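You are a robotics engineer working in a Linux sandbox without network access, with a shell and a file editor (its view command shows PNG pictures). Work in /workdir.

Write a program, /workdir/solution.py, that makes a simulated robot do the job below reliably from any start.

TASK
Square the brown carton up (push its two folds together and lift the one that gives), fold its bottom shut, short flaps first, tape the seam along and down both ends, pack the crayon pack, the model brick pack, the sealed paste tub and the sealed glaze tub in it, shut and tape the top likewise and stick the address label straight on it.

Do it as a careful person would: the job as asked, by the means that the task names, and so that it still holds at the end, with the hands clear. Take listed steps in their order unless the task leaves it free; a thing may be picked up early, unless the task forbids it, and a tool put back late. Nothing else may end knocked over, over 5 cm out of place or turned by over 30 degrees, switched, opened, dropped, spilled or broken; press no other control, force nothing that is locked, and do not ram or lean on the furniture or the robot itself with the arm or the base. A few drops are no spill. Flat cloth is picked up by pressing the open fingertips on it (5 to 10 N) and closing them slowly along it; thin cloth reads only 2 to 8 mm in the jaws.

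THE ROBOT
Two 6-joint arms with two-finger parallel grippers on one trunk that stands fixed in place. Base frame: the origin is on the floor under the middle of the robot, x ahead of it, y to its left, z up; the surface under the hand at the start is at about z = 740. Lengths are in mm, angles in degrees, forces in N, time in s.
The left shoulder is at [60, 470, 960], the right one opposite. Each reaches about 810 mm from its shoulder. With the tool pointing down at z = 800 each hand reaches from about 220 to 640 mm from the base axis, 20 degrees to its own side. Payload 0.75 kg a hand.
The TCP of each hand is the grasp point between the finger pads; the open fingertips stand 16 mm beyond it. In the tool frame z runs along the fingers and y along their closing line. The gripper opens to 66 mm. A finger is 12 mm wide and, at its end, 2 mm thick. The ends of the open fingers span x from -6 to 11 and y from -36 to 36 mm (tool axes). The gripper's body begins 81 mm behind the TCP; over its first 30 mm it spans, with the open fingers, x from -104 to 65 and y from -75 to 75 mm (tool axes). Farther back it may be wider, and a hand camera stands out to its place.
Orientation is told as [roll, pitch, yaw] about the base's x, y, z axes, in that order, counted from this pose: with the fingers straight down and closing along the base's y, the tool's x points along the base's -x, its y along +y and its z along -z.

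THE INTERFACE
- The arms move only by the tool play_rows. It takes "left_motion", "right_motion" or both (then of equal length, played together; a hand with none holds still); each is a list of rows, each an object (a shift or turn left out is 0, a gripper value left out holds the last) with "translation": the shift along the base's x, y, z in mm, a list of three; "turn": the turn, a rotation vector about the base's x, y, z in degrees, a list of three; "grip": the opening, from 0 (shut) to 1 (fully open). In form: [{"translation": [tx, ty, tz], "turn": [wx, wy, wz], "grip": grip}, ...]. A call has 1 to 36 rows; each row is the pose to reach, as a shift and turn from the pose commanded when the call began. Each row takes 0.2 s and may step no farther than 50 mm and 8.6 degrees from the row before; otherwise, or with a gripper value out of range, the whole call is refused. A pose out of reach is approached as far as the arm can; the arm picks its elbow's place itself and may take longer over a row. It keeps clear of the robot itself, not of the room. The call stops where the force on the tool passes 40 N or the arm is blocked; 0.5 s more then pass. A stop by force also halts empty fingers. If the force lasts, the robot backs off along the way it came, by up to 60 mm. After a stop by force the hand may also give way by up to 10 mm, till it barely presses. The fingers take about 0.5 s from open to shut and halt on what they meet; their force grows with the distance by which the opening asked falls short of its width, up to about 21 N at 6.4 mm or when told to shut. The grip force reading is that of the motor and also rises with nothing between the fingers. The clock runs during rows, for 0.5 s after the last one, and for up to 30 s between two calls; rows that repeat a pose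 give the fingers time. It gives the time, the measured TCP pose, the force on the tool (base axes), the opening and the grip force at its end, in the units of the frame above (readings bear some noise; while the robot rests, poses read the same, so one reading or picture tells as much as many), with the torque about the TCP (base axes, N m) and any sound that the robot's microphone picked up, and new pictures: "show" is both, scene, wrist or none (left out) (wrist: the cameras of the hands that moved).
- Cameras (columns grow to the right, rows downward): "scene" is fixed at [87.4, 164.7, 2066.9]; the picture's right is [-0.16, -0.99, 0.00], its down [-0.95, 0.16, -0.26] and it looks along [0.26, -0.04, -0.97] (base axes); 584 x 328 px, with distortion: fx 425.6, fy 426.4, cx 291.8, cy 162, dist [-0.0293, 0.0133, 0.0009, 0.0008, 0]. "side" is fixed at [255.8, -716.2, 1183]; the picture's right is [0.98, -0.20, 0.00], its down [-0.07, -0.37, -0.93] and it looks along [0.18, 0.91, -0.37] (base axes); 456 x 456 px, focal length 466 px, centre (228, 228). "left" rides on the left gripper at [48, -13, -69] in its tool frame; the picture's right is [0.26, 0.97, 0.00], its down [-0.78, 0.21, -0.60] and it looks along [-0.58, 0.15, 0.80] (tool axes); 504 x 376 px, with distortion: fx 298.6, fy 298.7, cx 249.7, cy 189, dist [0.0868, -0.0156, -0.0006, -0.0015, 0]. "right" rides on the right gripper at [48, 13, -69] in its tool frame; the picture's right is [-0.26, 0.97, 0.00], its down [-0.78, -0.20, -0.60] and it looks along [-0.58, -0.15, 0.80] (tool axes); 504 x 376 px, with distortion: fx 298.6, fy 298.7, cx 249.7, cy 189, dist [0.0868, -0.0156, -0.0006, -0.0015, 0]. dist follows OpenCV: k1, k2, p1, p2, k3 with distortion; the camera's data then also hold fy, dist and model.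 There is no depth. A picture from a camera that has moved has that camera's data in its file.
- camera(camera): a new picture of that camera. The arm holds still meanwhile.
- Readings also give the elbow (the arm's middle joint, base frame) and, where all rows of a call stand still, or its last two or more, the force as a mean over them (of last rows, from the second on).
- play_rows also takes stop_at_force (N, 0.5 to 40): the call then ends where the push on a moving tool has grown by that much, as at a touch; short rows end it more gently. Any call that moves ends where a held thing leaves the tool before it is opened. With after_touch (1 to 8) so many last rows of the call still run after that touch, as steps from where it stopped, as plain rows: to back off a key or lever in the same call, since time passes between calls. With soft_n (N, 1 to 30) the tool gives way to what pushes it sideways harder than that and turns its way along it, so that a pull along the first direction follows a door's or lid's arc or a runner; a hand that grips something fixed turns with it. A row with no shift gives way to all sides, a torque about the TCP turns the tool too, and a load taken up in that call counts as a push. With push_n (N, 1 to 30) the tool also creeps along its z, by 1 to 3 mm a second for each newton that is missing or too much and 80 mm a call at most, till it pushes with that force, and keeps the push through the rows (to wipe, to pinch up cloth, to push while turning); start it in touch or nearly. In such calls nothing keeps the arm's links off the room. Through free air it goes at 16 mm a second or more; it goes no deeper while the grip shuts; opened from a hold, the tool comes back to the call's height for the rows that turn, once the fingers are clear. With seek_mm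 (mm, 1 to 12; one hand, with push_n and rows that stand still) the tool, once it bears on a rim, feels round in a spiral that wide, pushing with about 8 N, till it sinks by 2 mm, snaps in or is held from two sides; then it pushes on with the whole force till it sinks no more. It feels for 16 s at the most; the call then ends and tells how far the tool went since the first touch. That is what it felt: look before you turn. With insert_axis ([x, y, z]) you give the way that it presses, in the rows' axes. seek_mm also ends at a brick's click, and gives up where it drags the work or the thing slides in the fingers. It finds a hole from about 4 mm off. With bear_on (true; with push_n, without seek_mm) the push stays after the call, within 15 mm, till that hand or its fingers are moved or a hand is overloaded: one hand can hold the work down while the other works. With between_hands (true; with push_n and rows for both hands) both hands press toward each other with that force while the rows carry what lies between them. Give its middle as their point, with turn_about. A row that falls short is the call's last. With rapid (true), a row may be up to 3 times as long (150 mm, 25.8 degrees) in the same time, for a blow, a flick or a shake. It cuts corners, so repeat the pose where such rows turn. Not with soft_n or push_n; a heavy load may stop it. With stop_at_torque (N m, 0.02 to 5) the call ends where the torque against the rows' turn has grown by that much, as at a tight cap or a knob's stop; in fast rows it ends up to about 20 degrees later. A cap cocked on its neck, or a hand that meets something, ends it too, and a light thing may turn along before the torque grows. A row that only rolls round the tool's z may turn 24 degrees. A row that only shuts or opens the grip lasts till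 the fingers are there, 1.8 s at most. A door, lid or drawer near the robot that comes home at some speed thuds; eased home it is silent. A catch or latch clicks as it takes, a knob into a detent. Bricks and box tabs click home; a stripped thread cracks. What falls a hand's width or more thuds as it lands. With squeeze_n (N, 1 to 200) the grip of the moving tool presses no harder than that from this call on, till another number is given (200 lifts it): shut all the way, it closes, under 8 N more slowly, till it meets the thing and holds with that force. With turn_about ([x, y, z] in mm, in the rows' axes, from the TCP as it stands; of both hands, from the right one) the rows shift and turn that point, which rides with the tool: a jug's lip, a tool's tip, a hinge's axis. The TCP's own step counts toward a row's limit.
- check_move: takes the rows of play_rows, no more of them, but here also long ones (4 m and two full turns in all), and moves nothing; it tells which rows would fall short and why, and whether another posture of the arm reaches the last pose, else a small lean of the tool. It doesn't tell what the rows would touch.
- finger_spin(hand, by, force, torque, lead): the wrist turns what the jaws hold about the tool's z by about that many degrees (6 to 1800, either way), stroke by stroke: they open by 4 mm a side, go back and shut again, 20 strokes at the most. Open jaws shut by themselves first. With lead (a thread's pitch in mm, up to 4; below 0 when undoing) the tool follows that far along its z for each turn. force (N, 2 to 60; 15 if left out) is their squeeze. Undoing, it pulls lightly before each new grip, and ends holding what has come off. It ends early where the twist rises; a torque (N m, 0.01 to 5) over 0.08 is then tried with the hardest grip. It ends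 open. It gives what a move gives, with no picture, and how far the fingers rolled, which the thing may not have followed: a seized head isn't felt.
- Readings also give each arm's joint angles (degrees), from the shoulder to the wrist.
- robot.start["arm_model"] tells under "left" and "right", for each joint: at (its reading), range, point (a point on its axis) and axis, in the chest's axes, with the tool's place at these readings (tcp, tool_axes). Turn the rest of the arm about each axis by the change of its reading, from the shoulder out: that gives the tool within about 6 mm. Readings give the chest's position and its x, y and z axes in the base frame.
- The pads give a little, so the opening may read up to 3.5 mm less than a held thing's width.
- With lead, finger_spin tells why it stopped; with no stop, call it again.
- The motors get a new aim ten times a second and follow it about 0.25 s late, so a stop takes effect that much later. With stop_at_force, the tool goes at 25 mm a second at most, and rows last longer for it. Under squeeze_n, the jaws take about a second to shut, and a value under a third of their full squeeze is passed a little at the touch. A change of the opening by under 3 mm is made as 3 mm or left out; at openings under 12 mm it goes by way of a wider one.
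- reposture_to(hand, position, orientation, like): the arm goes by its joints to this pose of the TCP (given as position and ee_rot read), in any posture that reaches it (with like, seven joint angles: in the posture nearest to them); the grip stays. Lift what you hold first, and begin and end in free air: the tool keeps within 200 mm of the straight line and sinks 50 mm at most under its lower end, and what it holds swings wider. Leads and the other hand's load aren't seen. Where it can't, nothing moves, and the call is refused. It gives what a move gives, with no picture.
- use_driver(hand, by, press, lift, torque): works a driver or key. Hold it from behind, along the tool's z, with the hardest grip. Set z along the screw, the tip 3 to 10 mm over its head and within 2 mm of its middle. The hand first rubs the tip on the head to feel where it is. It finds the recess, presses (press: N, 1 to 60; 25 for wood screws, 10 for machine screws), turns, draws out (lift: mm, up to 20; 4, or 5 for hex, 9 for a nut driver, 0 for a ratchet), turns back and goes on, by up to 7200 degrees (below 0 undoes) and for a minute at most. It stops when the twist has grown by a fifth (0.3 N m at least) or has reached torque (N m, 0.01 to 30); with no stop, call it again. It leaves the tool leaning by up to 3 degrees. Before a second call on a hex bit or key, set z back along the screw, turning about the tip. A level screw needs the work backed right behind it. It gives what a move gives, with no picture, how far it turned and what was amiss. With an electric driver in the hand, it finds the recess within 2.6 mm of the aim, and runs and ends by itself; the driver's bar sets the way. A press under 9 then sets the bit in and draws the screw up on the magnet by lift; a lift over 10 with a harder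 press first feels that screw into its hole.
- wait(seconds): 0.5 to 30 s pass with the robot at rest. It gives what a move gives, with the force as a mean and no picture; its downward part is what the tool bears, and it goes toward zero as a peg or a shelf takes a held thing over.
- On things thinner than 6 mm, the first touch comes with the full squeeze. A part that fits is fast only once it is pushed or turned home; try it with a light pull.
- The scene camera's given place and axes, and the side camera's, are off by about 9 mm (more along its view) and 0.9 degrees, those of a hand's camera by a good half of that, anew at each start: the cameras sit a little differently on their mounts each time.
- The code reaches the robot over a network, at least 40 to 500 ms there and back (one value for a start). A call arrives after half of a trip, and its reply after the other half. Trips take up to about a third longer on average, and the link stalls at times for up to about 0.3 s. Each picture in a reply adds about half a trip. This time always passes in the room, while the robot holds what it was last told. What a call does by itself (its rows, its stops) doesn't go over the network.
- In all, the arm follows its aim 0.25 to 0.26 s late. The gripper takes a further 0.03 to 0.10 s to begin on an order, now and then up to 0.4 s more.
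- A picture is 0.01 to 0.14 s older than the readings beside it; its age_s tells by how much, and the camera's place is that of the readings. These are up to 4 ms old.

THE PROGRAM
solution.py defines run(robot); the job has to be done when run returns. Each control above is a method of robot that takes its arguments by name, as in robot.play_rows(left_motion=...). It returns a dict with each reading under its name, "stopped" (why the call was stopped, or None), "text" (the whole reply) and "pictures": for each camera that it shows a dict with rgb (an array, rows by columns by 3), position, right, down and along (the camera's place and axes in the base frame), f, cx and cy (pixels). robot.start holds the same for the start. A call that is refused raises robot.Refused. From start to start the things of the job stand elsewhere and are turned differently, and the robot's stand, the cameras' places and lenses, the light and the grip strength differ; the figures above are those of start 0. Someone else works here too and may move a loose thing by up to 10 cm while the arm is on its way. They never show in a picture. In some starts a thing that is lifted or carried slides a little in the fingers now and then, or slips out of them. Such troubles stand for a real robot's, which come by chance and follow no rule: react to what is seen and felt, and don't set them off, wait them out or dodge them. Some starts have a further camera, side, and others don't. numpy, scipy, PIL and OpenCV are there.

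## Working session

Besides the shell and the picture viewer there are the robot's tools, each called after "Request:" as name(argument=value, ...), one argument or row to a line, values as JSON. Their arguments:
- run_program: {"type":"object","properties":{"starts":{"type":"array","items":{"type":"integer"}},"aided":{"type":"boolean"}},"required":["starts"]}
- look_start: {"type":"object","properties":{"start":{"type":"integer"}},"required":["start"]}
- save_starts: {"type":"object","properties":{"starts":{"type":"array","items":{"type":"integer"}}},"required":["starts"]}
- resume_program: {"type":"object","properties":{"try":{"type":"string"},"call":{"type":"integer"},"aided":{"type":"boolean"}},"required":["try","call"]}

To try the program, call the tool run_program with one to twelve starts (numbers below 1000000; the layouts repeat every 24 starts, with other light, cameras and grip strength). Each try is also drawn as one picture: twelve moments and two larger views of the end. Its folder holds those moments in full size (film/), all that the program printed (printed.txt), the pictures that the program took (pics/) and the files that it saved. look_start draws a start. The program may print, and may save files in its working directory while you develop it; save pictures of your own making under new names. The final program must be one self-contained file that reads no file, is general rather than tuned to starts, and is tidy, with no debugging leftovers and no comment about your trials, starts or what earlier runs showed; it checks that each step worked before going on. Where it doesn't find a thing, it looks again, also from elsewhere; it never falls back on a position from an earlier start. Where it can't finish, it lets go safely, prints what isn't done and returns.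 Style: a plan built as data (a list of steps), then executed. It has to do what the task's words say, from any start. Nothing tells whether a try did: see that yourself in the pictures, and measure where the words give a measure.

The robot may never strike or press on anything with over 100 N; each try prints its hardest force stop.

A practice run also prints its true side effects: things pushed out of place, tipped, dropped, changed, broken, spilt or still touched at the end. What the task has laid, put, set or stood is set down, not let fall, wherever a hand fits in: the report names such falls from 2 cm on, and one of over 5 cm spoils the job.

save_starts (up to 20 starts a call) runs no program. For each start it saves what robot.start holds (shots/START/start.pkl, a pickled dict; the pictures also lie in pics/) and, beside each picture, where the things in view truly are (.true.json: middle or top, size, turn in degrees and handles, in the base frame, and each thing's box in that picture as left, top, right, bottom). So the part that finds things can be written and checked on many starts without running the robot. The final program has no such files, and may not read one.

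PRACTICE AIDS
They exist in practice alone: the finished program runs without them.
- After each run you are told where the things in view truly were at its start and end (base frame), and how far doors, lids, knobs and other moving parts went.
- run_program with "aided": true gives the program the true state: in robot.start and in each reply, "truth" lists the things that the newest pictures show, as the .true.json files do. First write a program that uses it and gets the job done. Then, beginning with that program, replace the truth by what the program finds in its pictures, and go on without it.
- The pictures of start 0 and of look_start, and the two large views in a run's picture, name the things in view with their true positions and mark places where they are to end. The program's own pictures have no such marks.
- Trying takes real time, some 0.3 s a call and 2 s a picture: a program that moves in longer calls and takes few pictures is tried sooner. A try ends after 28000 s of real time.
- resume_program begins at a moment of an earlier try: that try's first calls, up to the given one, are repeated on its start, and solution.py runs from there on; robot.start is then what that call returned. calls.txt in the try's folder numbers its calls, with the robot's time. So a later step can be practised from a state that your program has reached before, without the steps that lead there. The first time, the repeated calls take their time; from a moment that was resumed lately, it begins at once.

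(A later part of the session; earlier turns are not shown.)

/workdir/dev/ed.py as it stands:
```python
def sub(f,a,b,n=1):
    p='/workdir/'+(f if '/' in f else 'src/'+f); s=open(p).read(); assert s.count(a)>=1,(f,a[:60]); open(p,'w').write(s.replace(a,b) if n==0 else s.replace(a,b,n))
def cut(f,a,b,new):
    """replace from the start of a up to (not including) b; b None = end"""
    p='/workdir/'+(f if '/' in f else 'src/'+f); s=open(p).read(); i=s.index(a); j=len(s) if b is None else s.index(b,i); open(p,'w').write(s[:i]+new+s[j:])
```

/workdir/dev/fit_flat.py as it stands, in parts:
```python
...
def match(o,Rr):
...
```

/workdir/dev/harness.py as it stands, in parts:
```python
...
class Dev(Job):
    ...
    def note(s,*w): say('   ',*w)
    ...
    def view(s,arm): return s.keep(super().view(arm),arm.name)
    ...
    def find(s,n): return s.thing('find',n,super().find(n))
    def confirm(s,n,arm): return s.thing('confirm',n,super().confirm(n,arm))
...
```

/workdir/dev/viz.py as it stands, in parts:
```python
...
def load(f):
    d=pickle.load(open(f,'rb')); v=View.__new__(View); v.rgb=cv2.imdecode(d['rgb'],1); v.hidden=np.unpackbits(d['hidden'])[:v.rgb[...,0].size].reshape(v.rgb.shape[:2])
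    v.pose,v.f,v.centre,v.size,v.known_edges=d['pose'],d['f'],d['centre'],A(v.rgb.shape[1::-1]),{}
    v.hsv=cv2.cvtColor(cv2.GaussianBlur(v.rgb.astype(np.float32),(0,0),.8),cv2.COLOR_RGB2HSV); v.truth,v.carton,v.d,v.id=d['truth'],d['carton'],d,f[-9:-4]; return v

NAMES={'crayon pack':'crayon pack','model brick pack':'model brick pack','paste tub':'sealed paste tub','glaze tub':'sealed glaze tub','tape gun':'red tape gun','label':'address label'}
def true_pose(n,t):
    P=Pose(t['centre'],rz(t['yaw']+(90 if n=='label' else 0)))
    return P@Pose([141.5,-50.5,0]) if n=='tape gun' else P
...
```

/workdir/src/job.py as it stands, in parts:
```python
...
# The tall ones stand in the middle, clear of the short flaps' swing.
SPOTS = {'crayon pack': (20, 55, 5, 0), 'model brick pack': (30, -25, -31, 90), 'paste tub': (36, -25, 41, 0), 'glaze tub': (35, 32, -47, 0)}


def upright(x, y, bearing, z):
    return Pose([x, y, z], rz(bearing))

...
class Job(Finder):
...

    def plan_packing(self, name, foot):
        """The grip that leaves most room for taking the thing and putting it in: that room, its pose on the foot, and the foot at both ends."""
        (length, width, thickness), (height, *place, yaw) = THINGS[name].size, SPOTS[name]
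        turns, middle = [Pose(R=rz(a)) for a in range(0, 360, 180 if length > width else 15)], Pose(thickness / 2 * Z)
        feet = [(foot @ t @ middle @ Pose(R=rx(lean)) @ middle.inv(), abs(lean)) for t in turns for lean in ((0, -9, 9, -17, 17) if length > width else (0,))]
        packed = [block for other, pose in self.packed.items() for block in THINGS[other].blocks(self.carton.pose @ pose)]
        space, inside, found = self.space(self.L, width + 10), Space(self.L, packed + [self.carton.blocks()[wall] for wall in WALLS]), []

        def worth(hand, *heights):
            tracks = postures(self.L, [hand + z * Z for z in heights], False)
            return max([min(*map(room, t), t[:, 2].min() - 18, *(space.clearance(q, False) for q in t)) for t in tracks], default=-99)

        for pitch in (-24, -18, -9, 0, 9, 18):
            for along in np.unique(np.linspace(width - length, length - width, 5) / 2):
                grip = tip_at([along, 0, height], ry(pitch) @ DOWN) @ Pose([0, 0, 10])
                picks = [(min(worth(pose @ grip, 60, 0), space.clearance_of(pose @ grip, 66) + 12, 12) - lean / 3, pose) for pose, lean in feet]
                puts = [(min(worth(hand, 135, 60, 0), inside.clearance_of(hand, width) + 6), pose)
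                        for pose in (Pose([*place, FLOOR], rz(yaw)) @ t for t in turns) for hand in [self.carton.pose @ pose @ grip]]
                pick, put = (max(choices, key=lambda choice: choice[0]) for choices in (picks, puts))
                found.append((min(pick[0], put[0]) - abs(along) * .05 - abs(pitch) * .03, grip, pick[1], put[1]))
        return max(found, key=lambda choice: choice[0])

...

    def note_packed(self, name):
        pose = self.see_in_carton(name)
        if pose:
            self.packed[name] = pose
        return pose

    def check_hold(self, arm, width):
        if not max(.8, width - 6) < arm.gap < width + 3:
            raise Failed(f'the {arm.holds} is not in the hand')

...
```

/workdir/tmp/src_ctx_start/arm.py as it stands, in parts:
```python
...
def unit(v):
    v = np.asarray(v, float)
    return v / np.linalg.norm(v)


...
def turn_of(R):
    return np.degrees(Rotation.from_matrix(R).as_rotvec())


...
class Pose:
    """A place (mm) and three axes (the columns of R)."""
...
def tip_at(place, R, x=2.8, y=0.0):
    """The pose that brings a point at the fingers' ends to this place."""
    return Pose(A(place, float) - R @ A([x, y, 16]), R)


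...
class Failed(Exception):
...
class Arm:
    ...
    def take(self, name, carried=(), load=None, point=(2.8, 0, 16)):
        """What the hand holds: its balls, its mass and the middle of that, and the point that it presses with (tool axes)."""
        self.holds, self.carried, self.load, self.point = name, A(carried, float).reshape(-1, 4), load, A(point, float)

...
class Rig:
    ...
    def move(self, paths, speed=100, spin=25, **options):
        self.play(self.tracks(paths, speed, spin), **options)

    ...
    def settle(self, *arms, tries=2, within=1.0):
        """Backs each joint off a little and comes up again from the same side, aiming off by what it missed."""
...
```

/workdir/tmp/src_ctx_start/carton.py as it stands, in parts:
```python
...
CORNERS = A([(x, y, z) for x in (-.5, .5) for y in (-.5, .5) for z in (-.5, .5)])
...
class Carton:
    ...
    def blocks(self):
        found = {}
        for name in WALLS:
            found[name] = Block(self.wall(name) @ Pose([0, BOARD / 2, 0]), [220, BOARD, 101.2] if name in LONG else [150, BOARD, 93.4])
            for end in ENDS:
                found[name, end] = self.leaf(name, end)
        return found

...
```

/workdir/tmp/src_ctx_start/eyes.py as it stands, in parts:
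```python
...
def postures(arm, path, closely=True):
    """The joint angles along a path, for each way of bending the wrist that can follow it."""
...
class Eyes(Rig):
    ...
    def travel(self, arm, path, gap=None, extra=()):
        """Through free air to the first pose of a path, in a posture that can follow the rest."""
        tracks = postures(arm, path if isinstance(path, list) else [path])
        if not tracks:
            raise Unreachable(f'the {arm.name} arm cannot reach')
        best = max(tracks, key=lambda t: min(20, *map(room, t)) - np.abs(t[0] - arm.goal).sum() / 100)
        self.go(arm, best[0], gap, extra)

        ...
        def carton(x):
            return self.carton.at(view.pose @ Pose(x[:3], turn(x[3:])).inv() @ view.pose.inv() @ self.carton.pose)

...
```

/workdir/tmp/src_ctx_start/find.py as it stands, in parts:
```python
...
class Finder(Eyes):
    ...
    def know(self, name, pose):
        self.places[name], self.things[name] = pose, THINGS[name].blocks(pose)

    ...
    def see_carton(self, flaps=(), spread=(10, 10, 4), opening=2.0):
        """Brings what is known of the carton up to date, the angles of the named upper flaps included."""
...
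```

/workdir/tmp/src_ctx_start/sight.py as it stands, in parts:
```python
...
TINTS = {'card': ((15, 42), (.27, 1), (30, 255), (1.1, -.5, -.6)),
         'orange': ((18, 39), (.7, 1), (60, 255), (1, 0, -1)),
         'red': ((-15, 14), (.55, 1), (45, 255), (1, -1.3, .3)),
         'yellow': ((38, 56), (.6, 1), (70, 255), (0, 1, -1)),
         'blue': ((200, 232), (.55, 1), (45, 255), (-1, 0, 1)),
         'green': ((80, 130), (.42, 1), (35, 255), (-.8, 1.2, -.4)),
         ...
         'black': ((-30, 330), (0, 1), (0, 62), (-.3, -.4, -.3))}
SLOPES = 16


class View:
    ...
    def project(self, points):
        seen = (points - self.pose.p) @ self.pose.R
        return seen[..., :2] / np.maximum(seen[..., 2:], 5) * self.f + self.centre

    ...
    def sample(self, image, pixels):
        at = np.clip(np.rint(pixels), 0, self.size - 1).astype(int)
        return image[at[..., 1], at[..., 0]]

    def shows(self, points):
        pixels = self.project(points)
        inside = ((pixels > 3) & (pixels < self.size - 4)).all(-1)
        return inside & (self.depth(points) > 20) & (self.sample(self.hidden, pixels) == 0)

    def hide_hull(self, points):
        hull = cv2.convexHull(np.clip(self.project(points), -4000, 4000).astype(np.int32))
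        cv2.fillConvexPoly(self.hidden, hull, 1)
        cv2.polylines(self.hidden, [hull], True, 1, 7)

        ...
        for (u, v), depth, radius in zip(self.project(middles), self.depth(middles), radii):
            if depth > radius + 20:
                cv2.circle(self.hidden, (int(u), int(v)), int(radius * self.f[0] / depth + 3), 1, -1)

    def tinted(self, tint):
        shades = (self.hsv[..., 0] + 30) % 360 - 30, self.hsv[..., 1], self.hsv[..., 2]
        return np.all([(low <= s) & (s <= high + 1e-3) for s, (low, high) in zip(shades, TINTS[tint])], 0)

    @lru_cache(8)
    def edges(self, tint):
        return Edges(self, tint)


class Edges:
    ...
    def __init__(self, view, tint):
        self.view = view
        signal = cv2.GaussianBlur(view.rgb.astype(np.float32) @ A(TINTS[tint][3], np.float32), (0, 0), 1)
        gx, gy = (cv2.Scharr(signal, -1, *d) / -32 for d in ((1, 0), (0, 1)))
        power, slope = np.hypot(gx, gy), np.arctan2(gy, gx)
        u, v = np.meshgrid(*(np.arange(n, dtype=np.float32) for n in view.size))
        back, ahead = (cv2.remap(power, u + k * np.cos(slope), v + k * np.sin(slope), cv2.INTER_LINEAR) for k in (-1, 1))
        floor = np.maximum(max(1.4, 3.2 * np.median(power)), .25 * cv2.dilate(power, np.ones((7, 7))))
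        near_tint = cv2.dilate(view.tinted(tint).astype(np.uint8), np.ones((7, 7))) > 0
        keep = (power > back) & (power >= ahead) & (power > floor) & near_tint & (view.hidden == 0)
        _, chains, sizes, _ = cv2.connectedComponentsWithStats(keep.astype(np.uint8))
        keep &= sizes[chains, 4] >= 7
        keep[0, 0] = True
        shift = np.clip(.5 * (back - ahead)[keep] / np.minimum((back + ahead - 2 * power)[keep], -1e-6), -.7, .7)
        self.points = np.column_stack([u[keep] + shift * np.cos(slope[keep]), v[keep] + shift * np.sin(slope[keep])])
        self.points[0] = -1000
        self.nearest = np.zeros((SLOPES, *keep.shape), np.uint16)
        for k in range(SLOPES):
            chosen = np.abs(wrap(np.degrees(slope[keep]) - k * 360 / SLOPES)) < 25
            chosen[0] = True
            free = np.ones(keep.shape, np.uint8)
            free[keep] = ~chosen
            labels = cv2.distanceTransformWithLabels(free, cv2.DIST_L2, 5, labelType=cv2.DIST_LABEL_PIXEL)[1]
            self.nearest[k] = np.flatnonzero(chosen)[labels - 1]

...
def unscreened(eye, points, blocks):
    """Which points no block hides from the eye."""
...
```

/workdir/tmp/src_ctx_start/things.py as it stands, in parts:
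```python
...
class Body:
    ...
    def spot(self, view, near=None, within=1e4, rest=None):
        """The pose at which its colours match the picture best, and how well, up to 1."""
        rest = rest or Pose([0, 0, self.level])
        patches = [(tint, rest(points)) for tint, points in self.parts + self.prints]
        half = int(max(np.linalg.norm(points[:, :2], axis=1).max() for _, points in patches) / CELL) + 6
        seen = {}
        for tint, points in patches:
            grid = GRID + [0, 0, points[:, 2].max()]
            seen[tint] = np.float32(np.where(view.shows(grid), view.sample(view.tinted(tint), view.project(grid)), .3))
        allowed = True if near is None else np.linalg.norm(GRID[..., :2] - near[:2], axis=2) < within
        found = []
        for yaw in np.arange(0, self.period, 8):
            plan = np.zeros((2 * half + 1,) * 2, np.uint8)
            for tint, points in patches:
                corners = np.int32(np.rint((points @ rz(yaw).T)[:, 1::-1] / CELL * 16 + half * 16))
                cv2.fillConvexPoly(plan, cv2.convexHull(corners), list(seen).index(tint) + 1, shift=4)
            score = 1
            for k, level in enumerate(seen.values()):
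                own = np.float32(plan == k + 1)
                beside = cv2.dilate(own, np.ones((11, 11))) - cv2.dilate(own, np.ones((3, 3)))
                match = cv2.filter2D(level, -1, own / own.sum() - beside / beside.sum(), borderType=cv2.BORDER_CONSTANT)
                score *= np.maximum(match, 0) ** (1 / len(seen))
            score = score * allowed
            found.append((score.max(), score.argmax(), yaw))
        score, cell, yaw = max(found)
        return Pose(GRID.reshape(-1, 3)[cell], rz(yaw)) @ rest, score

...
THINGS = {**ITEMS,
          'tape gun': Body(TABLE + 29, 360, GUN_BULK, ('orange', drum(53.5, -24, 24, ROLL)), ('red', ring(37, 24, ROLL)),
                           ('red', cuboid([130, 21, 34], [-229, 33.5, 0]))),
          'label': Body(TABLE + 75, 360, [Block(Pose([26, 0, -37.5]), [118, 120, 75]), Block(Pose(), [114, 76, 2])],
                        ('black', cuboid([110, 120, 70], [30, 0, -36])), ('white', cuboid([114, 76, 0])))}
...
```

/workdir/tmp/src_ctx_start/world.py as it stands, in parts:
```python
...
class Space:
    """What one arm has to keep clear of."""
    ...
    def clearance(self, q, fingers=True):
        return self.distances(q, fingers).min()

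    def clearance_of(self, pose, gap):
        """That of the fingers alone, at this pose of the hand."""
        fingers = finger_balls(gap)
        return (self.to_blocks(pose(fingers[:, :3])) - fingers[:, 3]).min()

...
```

```bash
cd /workdir; python3 - <<'E'
import sys; sys.path.insert(0,'dev')
from ed import *
cut('job.py',"    def plan_packing(","    def note_packed(",'''    def ways_to_pack(self, name):
        """Finds the thing, and gives the ways of gripping it, the one that leaves most room first."""
        (length, width, thickness), (height, *place, yaw) = THINGS[name].size, SPOTS[name]
        turns, middle = [Pose(R=rz(a)) for a in range(0, 360, 180 if length > width else 15)], Pose(thickness / 2 * Z)
        pose = self.find(name)
        del self.things[name]
        feet = [(pose @ t @ Pose(R=rx(lean)) @ middle.inv(), abs(lean)) for t in turns for lean in ((0, -9, 9, -16, 16) if length > width else (0,))]
        packed = [block for other, pose in self.packed.items() for block in THINGS[other].blocks(self.carton.pose @ pose)]
        space, inside, ways = self.space(self.L, width + 10), Space(self.L, packed + [self.carton.blocks()[wall] for wall in WALLS]), []

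        def worth(*path):
            tracks = postures(self.L, path, False)
            return max([min(*map(room, t), t[:, 2].min() - 18, *(space.clearance(q, False) for q in t)) for t in tracks], default=-99)

        for pitch in (-24, -18, -9, 0, 9, 18):
            for along in np.unique(np.linspace(width - length, length - width, 5) / 2):
                grip = tip_at([along, 0, height], ry(pitch) @ DOWN) @ Pose([0, 0, 10])
                picks = [(min(worth(hand @ Pose([0, 0, -70]), hand), space.clearance_of(hand, width + SPARE) + 3, 12) - lean / 3, foot)
                         for foot, lean in feet for hand in [foot @ grip]]
                puts = [(min(worth(hand + 135 * Z, hand + 60 * Z, hand), inside.clearance_of(hand, width) + 6, 12), spot)
                        for spot in (Pose([*place, FLOOR], rz(yaw)) @ t for t in turns) for hand in [self.carton.pose @ spot @ grip]]
                (pick, foot), (put, spot) = (max(choices, key=lambda choice: choice[0]) for choices in (picks, puts))
                ways.append(Way(min(pick, put) + max(pick, put) / 5 - abs(along) * .05 - abs(pitch) * .03, pick, grip, foot, spot))
        self.know(name, pose)
        return sorted(ways, key=lambda way: -way.worth)

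    def take_item(self, name, way):
        L, (length, width, height), grip = self.L, THINGS[name].size, way.grip
        self.note('packing', way.worth, way.pick, turn_of(grip.R @ DOWN), grip.p, 'lean', np.degrees(np.arccos(min(1, way.foot.R[2, 2]))))
        self.travel(L, [way.foot @ grip @ Pose([0, 0, -back]) for back in (58, 0)], width + SPARE)
        self.settle(L)
        foot = self.confirm(name, L) @ self.places[name].inv() @ way.foot
        self.move({L: foot @ grip @ Pose([0, 0, grip([2.8, 0, 16])[2] - height - 7])})
        self.settle(L)
        self.move({L: foot @ grip}, speed=40)
        self.grip({L: 0}, hold=5)
        middles = grip.inv()([[x, 0, height / 2] for x in np.linspace(width - length, length - width, 3) / 2])
        self.places[name], self.grips[name] = foot @ Pose(height / 2 * Z), grip + -height / 2 * Z
        L.take(name, np.column_stack([middles, [np.hypot(width, height) / 2] * 3]), (.1, middles[1]))
        del self.things[name]
        self.check_hold(L, width)

    def draw_out(self, name, way):
        """Sets it a little farther from the label's feeder."""
        L = self.L
        self.take_item(name, way)
        shift = 28 * unit((self.places[name].p - self.things['label'][0].pose.p) * [1, 1, 0])
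        self.move({L: [L.target + 8 * Z, L.target + 8 * Z + shift, L.target + Z + shift]}, speed=30)
        L.take(None)
        self.grip({L: L.gap + SPARE})
        self.move({L: L.target @ Pose([0, 0, -70])}, speed=60)
        self.know(name, self.places[name] + shift)

    def pack(self, name):
        if name in self.grips and self.note_packed(name):
            return
        L, width, ways = self.L, THINGS[name].size[1], self.ways_to_pack(name)
        if Space(L, self.things['label']).clearance_of(ways[0].foot @ ways[0].grip, width + SPARE) < 4:
            self.draw_out(name, max(ways, key=lambda way: way.pick))
            ways = self.ways_to_pack(name)
        if ways[0].worth < -4:
            raise Failed(f'there is no room to pack the {name}')
        self.take_item(name, ways[0])
        self.move({L: L.target @ Pose([0, 0, -70])}, speed=60)
        self.check_hold(L, width)
        hand = self.carton.pose @ ways[0].spot @ ways[0].grip
        self.travel(L, [hand + 135 * Z, hand])
        self.check_hold(L, width)
        self.move({L: hand + 45 * Z}, speed=60)
        self.settle(L)
        self.move({L: hand + -Z}, speed=30, persist=0)
        L.take(None)
        self.grip({L: width + 6})
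        self.move({L: hand + 135 * Z}, speed=60)
        self.see_carton()
        if not self.note_packed(name):
            raise Failed(f'the {name} is not in the carton')

''')
sub('job.py',"'glaze tub': (35, 32, -47, 0)}\n","""'glaze tub': (35, 32, -47, 0)}
SPARE = 14  # how much wider than a thing the jaws open
# A way to pack: its room in all and for the taking, the hand's pose on the thing's foot, and that foot where it stands and in the carton.
Way = namedtuple('Way', 'worth pick grip foot spot')
""")
E
cat > tmp/a6.py <<'E'
import sys; sys.path.insert(0,'/workdir/dev')
from harness import *
rows={}
for D in sorted(glob.glob('/workdir/runs/1[01]*')):
    S=sorted(glob.glob(D+'/s0[23]_*.pkl'))
    if not S or int(os.path.basename(D)[:3])<102: continue
    b=pickle.load(open(S[0],'rb'))
    for f in sorted(glob.glob(D+'/v*.pkl')):
        raw=pickle.load(open(f,'rb')); T=raw['truth']
        if not T or 'model brick pack' not in T: continue
        t=T['model brick pack']
        if abs(t['centre'][2]-765)>1 or t['centre'][1]<120: continue
        v=load(f); P=b.G@Pose(A(t['centre'])+[0,0,17],rz(t['yaw']))
        if np.linalg.norm(v.pose.p-P.p)>480 and f[-5]!='s': continue
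        def col(pts):
            pts=P(pts); ok=v.shows(pts)
            return np.median(v.sample(v.hsv,v.project(pts))[ok],0) if ok.all() else None
        y=col([[31.5,0,0],[-31.5,0,0],[0,18.5,0],[0,-18.5,0],[15,18.5,0],[-15,-18.5,0],[31.5,9,0]])
        w=v.sample(v.hsv,v.project(P([[x,z,0] for x in (-22,-10,10,22) for z in(-10,0,10)]))); w=w[np.argsort(w[:,2])[-4]]
        tr=col([[60,0,-34],[-60,0,-34],[0,45,-34],[0,-45,-34]])
        if y is None or y[1]<.3: continue
        rows.setdefault((os.path.basename(D)[-3:],f[-5]),[]).append(np.r_[y,w[1:],THINGS['model brick pack'].spot(v,P.p,30)[1] if len(rows.get((os.path.basename(D)[-3:],f[-5]),[]))<4 else np.nan])
for k,r in rows.items():
    r=A(r); 
    if k[1]!='r': print(k,len(r),'hue %.0f-%.0f sat %.2f-%.2f val %.0f-%.0f | white sat %.2f val %.0f | score'%(*np.percentile(r[:,0],[10,90]),*np.percentile(r[:,1],[10,90]),*np.percentile(r[:,2],[10,90]),np.percentile(r[:,3],90),np.percentile(r[:,4],10)),r[:4,5].round(2))
E
python3 tmp/a6.py
```

```text
('103', 's') 34 hue 43-45 sat 0.56-0.59 val 209-235 | white sat 0.13 val 242 | score [0.5 0.5 0.5 0.5]
('103', 'l') 4 hue 42-43 sat 0.71-0.73 val 184-197 | white sat 0.02 val 215 | score [0.7 0.5 0.8 0.6]
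('106', 's') 65 hue 42-43 sat 0.63-0.65 val 164-170 | white sat 0.13 val 210 | score [0.7 0.7 0.7 0.7]
('112', 's') 86 hue 41-43 sat 0.59-0.61 val 155-169 | white sat 0.15 val 194 | score [0.5 0.5 0.5 0.5]
('221', 's') 5 hue 44-45 sat 0.57-0.62 val 212-216 | white sat 0.66 val 187 | score [0.6 0.6 0.6 0.6]
('221', 'l') 4 hue 39-40 sat 0.74-0.78 val 173-194 | white sat 0.08 val 219 | score [0.7 0.6 0.7 0.7]
('222', 's') 8 hue 46-51 sat 0.31-0.55 val 135-205 | white sat 0.06 val 191 | score [0.5 0.5 0.5 0.5]
('222', 'l') 2 hue 44-44 sat 0.72-0.74 val 184-189 | white sat 0.02 val 215 | score [0.8 0.7]
('224', 's') 9 hue 42-45 sat 0.59-0.62 val 176-203 | white sat 0.16 val 226 | score [0.6 0.6 0.6 0.7]
('224', 'l') 3 hue 43-44 sat 0.69-0.71 val 150-157 | white sat 0.05 val 196 | score [0.7 0.7 0.6]
('225', 's') 9 hue 44-46 sat 0.35-0.58 val 161-215 | white sat 0.14 val 238 | score [0.6 0.6 0.6 0.6]
('225', 'l') 2 hue 43-43 sat 0.71-0.74 val 193-203 | white sat 0.15 val 219 | score [0.8 0.8]
('217', 's') 8 hue 38-39 sat 0.67-0.69 val 179-196 | white sat 0.30 val 219 | score [0.5 0.5 0.5 0.5]
('217', 'l') 4 hue 40-41 sat 0.70-0.78 val 142-164 | white sat 0.10 val 184 | score [0.6 0.6 0.7 0.6]
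('218', 's') 16 hue 37-41 sat 0.63-0.67 val 138-192 | white sat 0.24 val 211 | score [0.6 0.6 0.6 0.6]
('218', 'l') 7 hue 40-43 sat 0.70-0.73 val 157-202 | white sat 0.23 val 210 | score [0.6 0.6 0.7 0.5]
('219', 's') 18 hue 40-47 sat 0.53-0.58 val 150-199 | white sat 0.26 val 202 | score [0.5 0.5 0.6 0.6]
('219', 'l') 7 hue 41-43 sat 0.73-0.76 val 164-199 | white sat 0.10 val 203 | score [0.6 0.6 0.6 0.5]
('226', 's') 16 hue 39-40 sat 0.64-0.68 val 172-189 | white sat 0.25 val 218 | score [0.6 0.6 0.7 0.6]
('226', 'l') 2 hue 43-43 sat 0.74-0.75 val 194-196 | white sat 0.10 val 227 | score [0.7 0.7]
('229', 's') 11 hue 40-44 sat 0.59-0.65 val 115-192 | white sat 0.14 val 187 | score [0.6 0.6 0.6 0.6]
('231', 's') 41 hue 39-43 sat 0.50-0.66 val 139-179 | white sat 0.22 val 179 | score [0.6 0.6 0.6 0.6]
('231', 'l') 13 hue 41-42 sat 0.71-0.73 val 134-158 | white sat 0.03 val 198 | score [0.6 0.6 0.6 0.6]
('233', 's') 33 hue 39-41 sat 0.59-0.62 val 140-177 | white sat 0.12 val 195 | score [0.7 0.7 0.7 0.7]
('234', 'l') 3 hue 42-42 sat 0.71-0.72 val 232-234 | white sat 0.00 val 254 | score [0.8 0.8 0.7]
('234', 's') 10 hue 39-40 sat 0.59-0.61 val 175-196 | white sat 0.26 val 227 | score [0.4 0.5 0.5 0.5]
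('253', 's') 17 hue 40-42 sat 0.59-0.67 val 173-195 | white sat 0.15 val 216 | score [0.6 0.6 0.6 0.6]
('253', 'l') 2 hue 41-41 sat 0.75-0.76 val 174-179 | white sat 0.08 val 205 | score [0.6 0.6]
('256', 's') 24 hue 41-43 sat 0.63-0.64 val 171-188 | white sat 0.20 val 218 | score [0.7 0.7 0.7 0.6]
('257', 'l') 3 hue 42-42 sat 0.73-0.76 val 185-192 | white sat 0.06 val 212 | score [0.8 0.7 0.7]
('257', 's') 25 hue 39-41 sat 0.61-0.64 val 165-184 | white sat 0.15 val 213 | score [0.5 0.6 0.6 0.6]
('258', 's') 37 hue 43-43 sat 0.45-0.47 val 185-190 | white sat 0.14 val 226 | score [0.5 0.5 0.5 0.5]
('277', 's') 37 hue 36-39 sat 0.53-0.56 val 122-180 | white sat 0.12 val 178 | score [0.2 0.2 0.2 0.3]
('277', 'l') 16 hue 37-40 sat 0.74-0.82 val 128-201 | white sat 0.11 val 164 | score [0.6 0.6 0.7 0.6]
('280', 's') 19 hue 37-40 sat 0.54-0.63 val 155-179 | white sat 0.33 val 200 | score [0.5 0.5 0.5 0.5]
('280', 'l') 4 hue 38-39 sat 0.73-0.77 val 180-188 | white sat 0.19 val 224 | score [0.6 0.6 0.6 0.6]
('281', 's') 23 hue 41-42 sat 0.42-0.43 val 189-200 | white sat 0.16 val 237 | score [0.4 0.4 0.4 0.3]
('281', 'l') 3 hue 43-45 sat 0.67-0.72 val 184-194 | white sat 0.08 val 212 | score [0.7 0.7 0.7]
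('282', 's') 13 hue 41-42 sat 0.58-0.60 val 185-192 | white sat 0.31 val 226 | score [0.6 0.6 0.4 0.5]
('282', 'l') 3 hue 43-43 sat 0.73-0.74 val 189-206 | white sat 0.07 val 222 | score [0.8 0.7 0.7]
```

```bash
cd /workdir; python3 - <<'E'
import sys; sys.path.insert(0,'dev')
from ed import *
cut('sight.py',"    def tinted(","    @lru_cache(8)",'''    def tinted(self, tint, slack=0):
        """Which pixels have the tint; slack widens its ranges, for a colour cast or a shadow."""
        shades = (self.hsv[..., 0] + 30) % 360 - 30, self.hsv[..., 1], self.hsv[..., 2]
        return np.all([(low - more <= s) & (s <= high + more + 1e-3) for s, (low, high), more in zip(shades, TINTS[tint], slack * SLACK)], 0)

''')
sub('sight.py',"SLOPES = 16\n","SLACK, SLOPES = A([2.5, .08, 14]), 16\n")
sub('sight.py',"view.tinted(tint).astype(np.uint8)","view.tinted(tint, 0 if tint in ('card', 'orange') else 1.5).astype(np.uint8)")
sub('things.py',"            seen[tint] = np.float32(np.where(view.shows(grid), view.sample(view.tinted(tint), view.project(grid)), .3))\n",
"            shown, pixels = view.shows(grid), view.project(grid)\n            seen[tint] = np.float32(np.dstack([np.where(shown, view.sample(view.tinted(tint, slack), pixels), .3) for slack in (0, 1, 2)]))\n")
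sub('things.py',"score *= np.maximum(match, 0) ** (1 / len(seen))","score *= match.max(2, initial=0) ** (1 / len(seen))")
E
cat > dev/an_spot.py <<'E'
"""score at the true place against the best elsewhere, on saved views"""
import sys; sys.path.insert(0,'/workdir/dev')
from harness import *
import things
rng=np.random.default_rng(0); res={}
Ds=[D for D in sorted(glob.glob('/workdir/runs/1*')) if int(os.path.basename(D)[:3])>=102 and glob.glob(D+'/s02_*.pkl')]
part=int(sys.argv[1]); t0=time.time()
for D in Ds[part::2]:
    b=pickle.load(open(glob.glob(D+'/s02_*.pkl')[0],'rb')); F=sorted(glob.glob(D+'/v*.pkl')); n={}
    for f in rng.permutation(F):
        raw=pickle.load(open(f,'rb')); T=raw['truth']; v=None
        for name,B in THINGS.items():
            t=T.get(NAMES[name]); kind=(name,'scene' if f[-5]=='s' else 'hand')
            if not t or n.get(kind,0)>=(1 if kind[1]=='scene' else 3): continue
            P=b.G@true_pose(name,t)
            if abs(P.p[2]-B.level)>3 or name!='tape gun' and P.p[1]<120 or t.get('tilt',0)>3: continue
            v=v or load(f); pts=np.vstack([P(p) for _,p in B.parts])
            if v.shows(pts).mean()<.9 or kind[1]=='hand' and (np.linalg.norm(v.pose.p-P(B.middle))>560 or unit(v.pose.p-P(B.middle))[2]<.7): continue
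            if raw['carton'] and not unscreened(v.pose.p,pts,list(raw['carton'].blocks().values())).mean()>.8: continue
            n[kind]=n.get(kind,0)+1
            Q,s=B.spot(v); d=np.linalg.norm(Q.p-P.p)
            # best with the thing itself hidden
            h=v.hidden.copy(); v.hide_hull(P(CORNERS*(B.size+30)) if name!='tape gun' else pts); s2=B.spot(v)[1]; v.hidden=h
            res.setdefault(kind,[]).append((s,d,s2,f))
pickle.dump(res,open(f'/workdir/tmp/spot{part}.pkl','wb')); print(time.time()-t0)
E
cat > dev/an_spot2.py <<'E'
import pickle,numpy as np
R={}
for p in (0,1):
    for k,v in pickle.load(open(f'/workdir/tmp/spot{p}.pkl','rb')).items(): R.setdefault(k,[]).extend(v)
for k,v in sorted(R.items()):
    a=np.array([r[:3] for r in v]); w=sorted(v,key=lambda r:r[0]-(r[1]>20))[:2]; fp=max(v,key=lambda r:r[2])
    print(k,len(v),'score',np.percentile(a[:,0],[0,10,50]).round(2),'wrong',(a[:,1]>20).sum(),'false',np.percentile(a[:,2],[50,90,100]).round(2),[r[3][14:-4] for r in w],fp[3][14:-4])
E
export OMP_NUM_THREADS=1; python3 dev/an_spot.py 0 & python3 dev/an_spot.py 1; wait; python3 dev/an_spot2.py
```

```text
337.2590329647064
366.6824564933777
('crayon pack', 'hand') 38 score [0.68 0.7  0.74] wrong 0 false [0.13 0.15 0.22] ['118_start277/v0635l', '102_start103/v0582l'] 107_start225/v0591l
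('crayon pack', 'scene') 23 score [0.7  0.77 0.81] wrong 3 false [0.2  0.25 0.29] ['118_start281/v0074s', '108_start217/v0073s'] 118_start277/v0260s
('glaze tub', 'hand') 48 score [0.71 0.8  0.86] wrong 0 false [0.18 0.19 0.19] ['107_start222/v0548l', '108_start217/v0601l'] 107_start225/v0723l
('glaze tub', 'scene') 23 score [0.58 0.67 0.8 ] wrong 2 false [0.19 0.23 0.24] ['118_start281/v0074s', '107_start221/v0008s'] 102_start112/v0574s
('label', 'hand') 34 score [0.76 0.78 0.81] wrong 0 false [0.36 0.46 0.52] ['118_start282/v0688l', '102_start103/v1074l'] 107_start224/v1100l
('label', 'scene') 23 score [0.74 0.8  0.82] wrong 1 false [0.38 0.42 0.45] ['118_start281/v0074s', '118_start277/v0260s'] 108_start217/v0309s
('model brick pack', 'hand') 46 score [0.62 0.67 0.75] wrong 0 false [0.21 0.28 0.32] ['110_start231/v0665l', '102_start103/v0624l'] 102_start103/v0579l
('model brick pack', 'scene') 23 score [0.68 0.69 0.75] wrong 2 false [0.24 0.3  0.41] ['118_start281/v0074s', '107_start221/v0008s'] 110_start231/v0161s
('paste tub', 'hand') 49 score [0.78 0.81 0.85] wrong 0 false [0.18 0.25 0.6 ] ['108_start226/v0703l', '107_start225/v0684l'] 110_start231/v0740l
('paste tub', 'scene') 23 score [0.7  0.75 0.81] wrong 2 false [0.19 0.24 0.24] ['118_start281/v0074s', '108_start217/v0073s'] 110_start234/v0097s
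('tape gun', 'hand') 52 score [0.68 0.71 0.83] wrong 2 false [0.12 0.14 0.16] ['118_start282/v0082r', '112_start258/v0080r'] 112_start256/v0084r
('tape gun', 'scene') 22 score [0.35 0.7  0.76] wrong 9 false [0.21 0.27 0.3 ] ['118_start281/v0074s', '108_start218/v0073s'] 118_start277/v0703s
```

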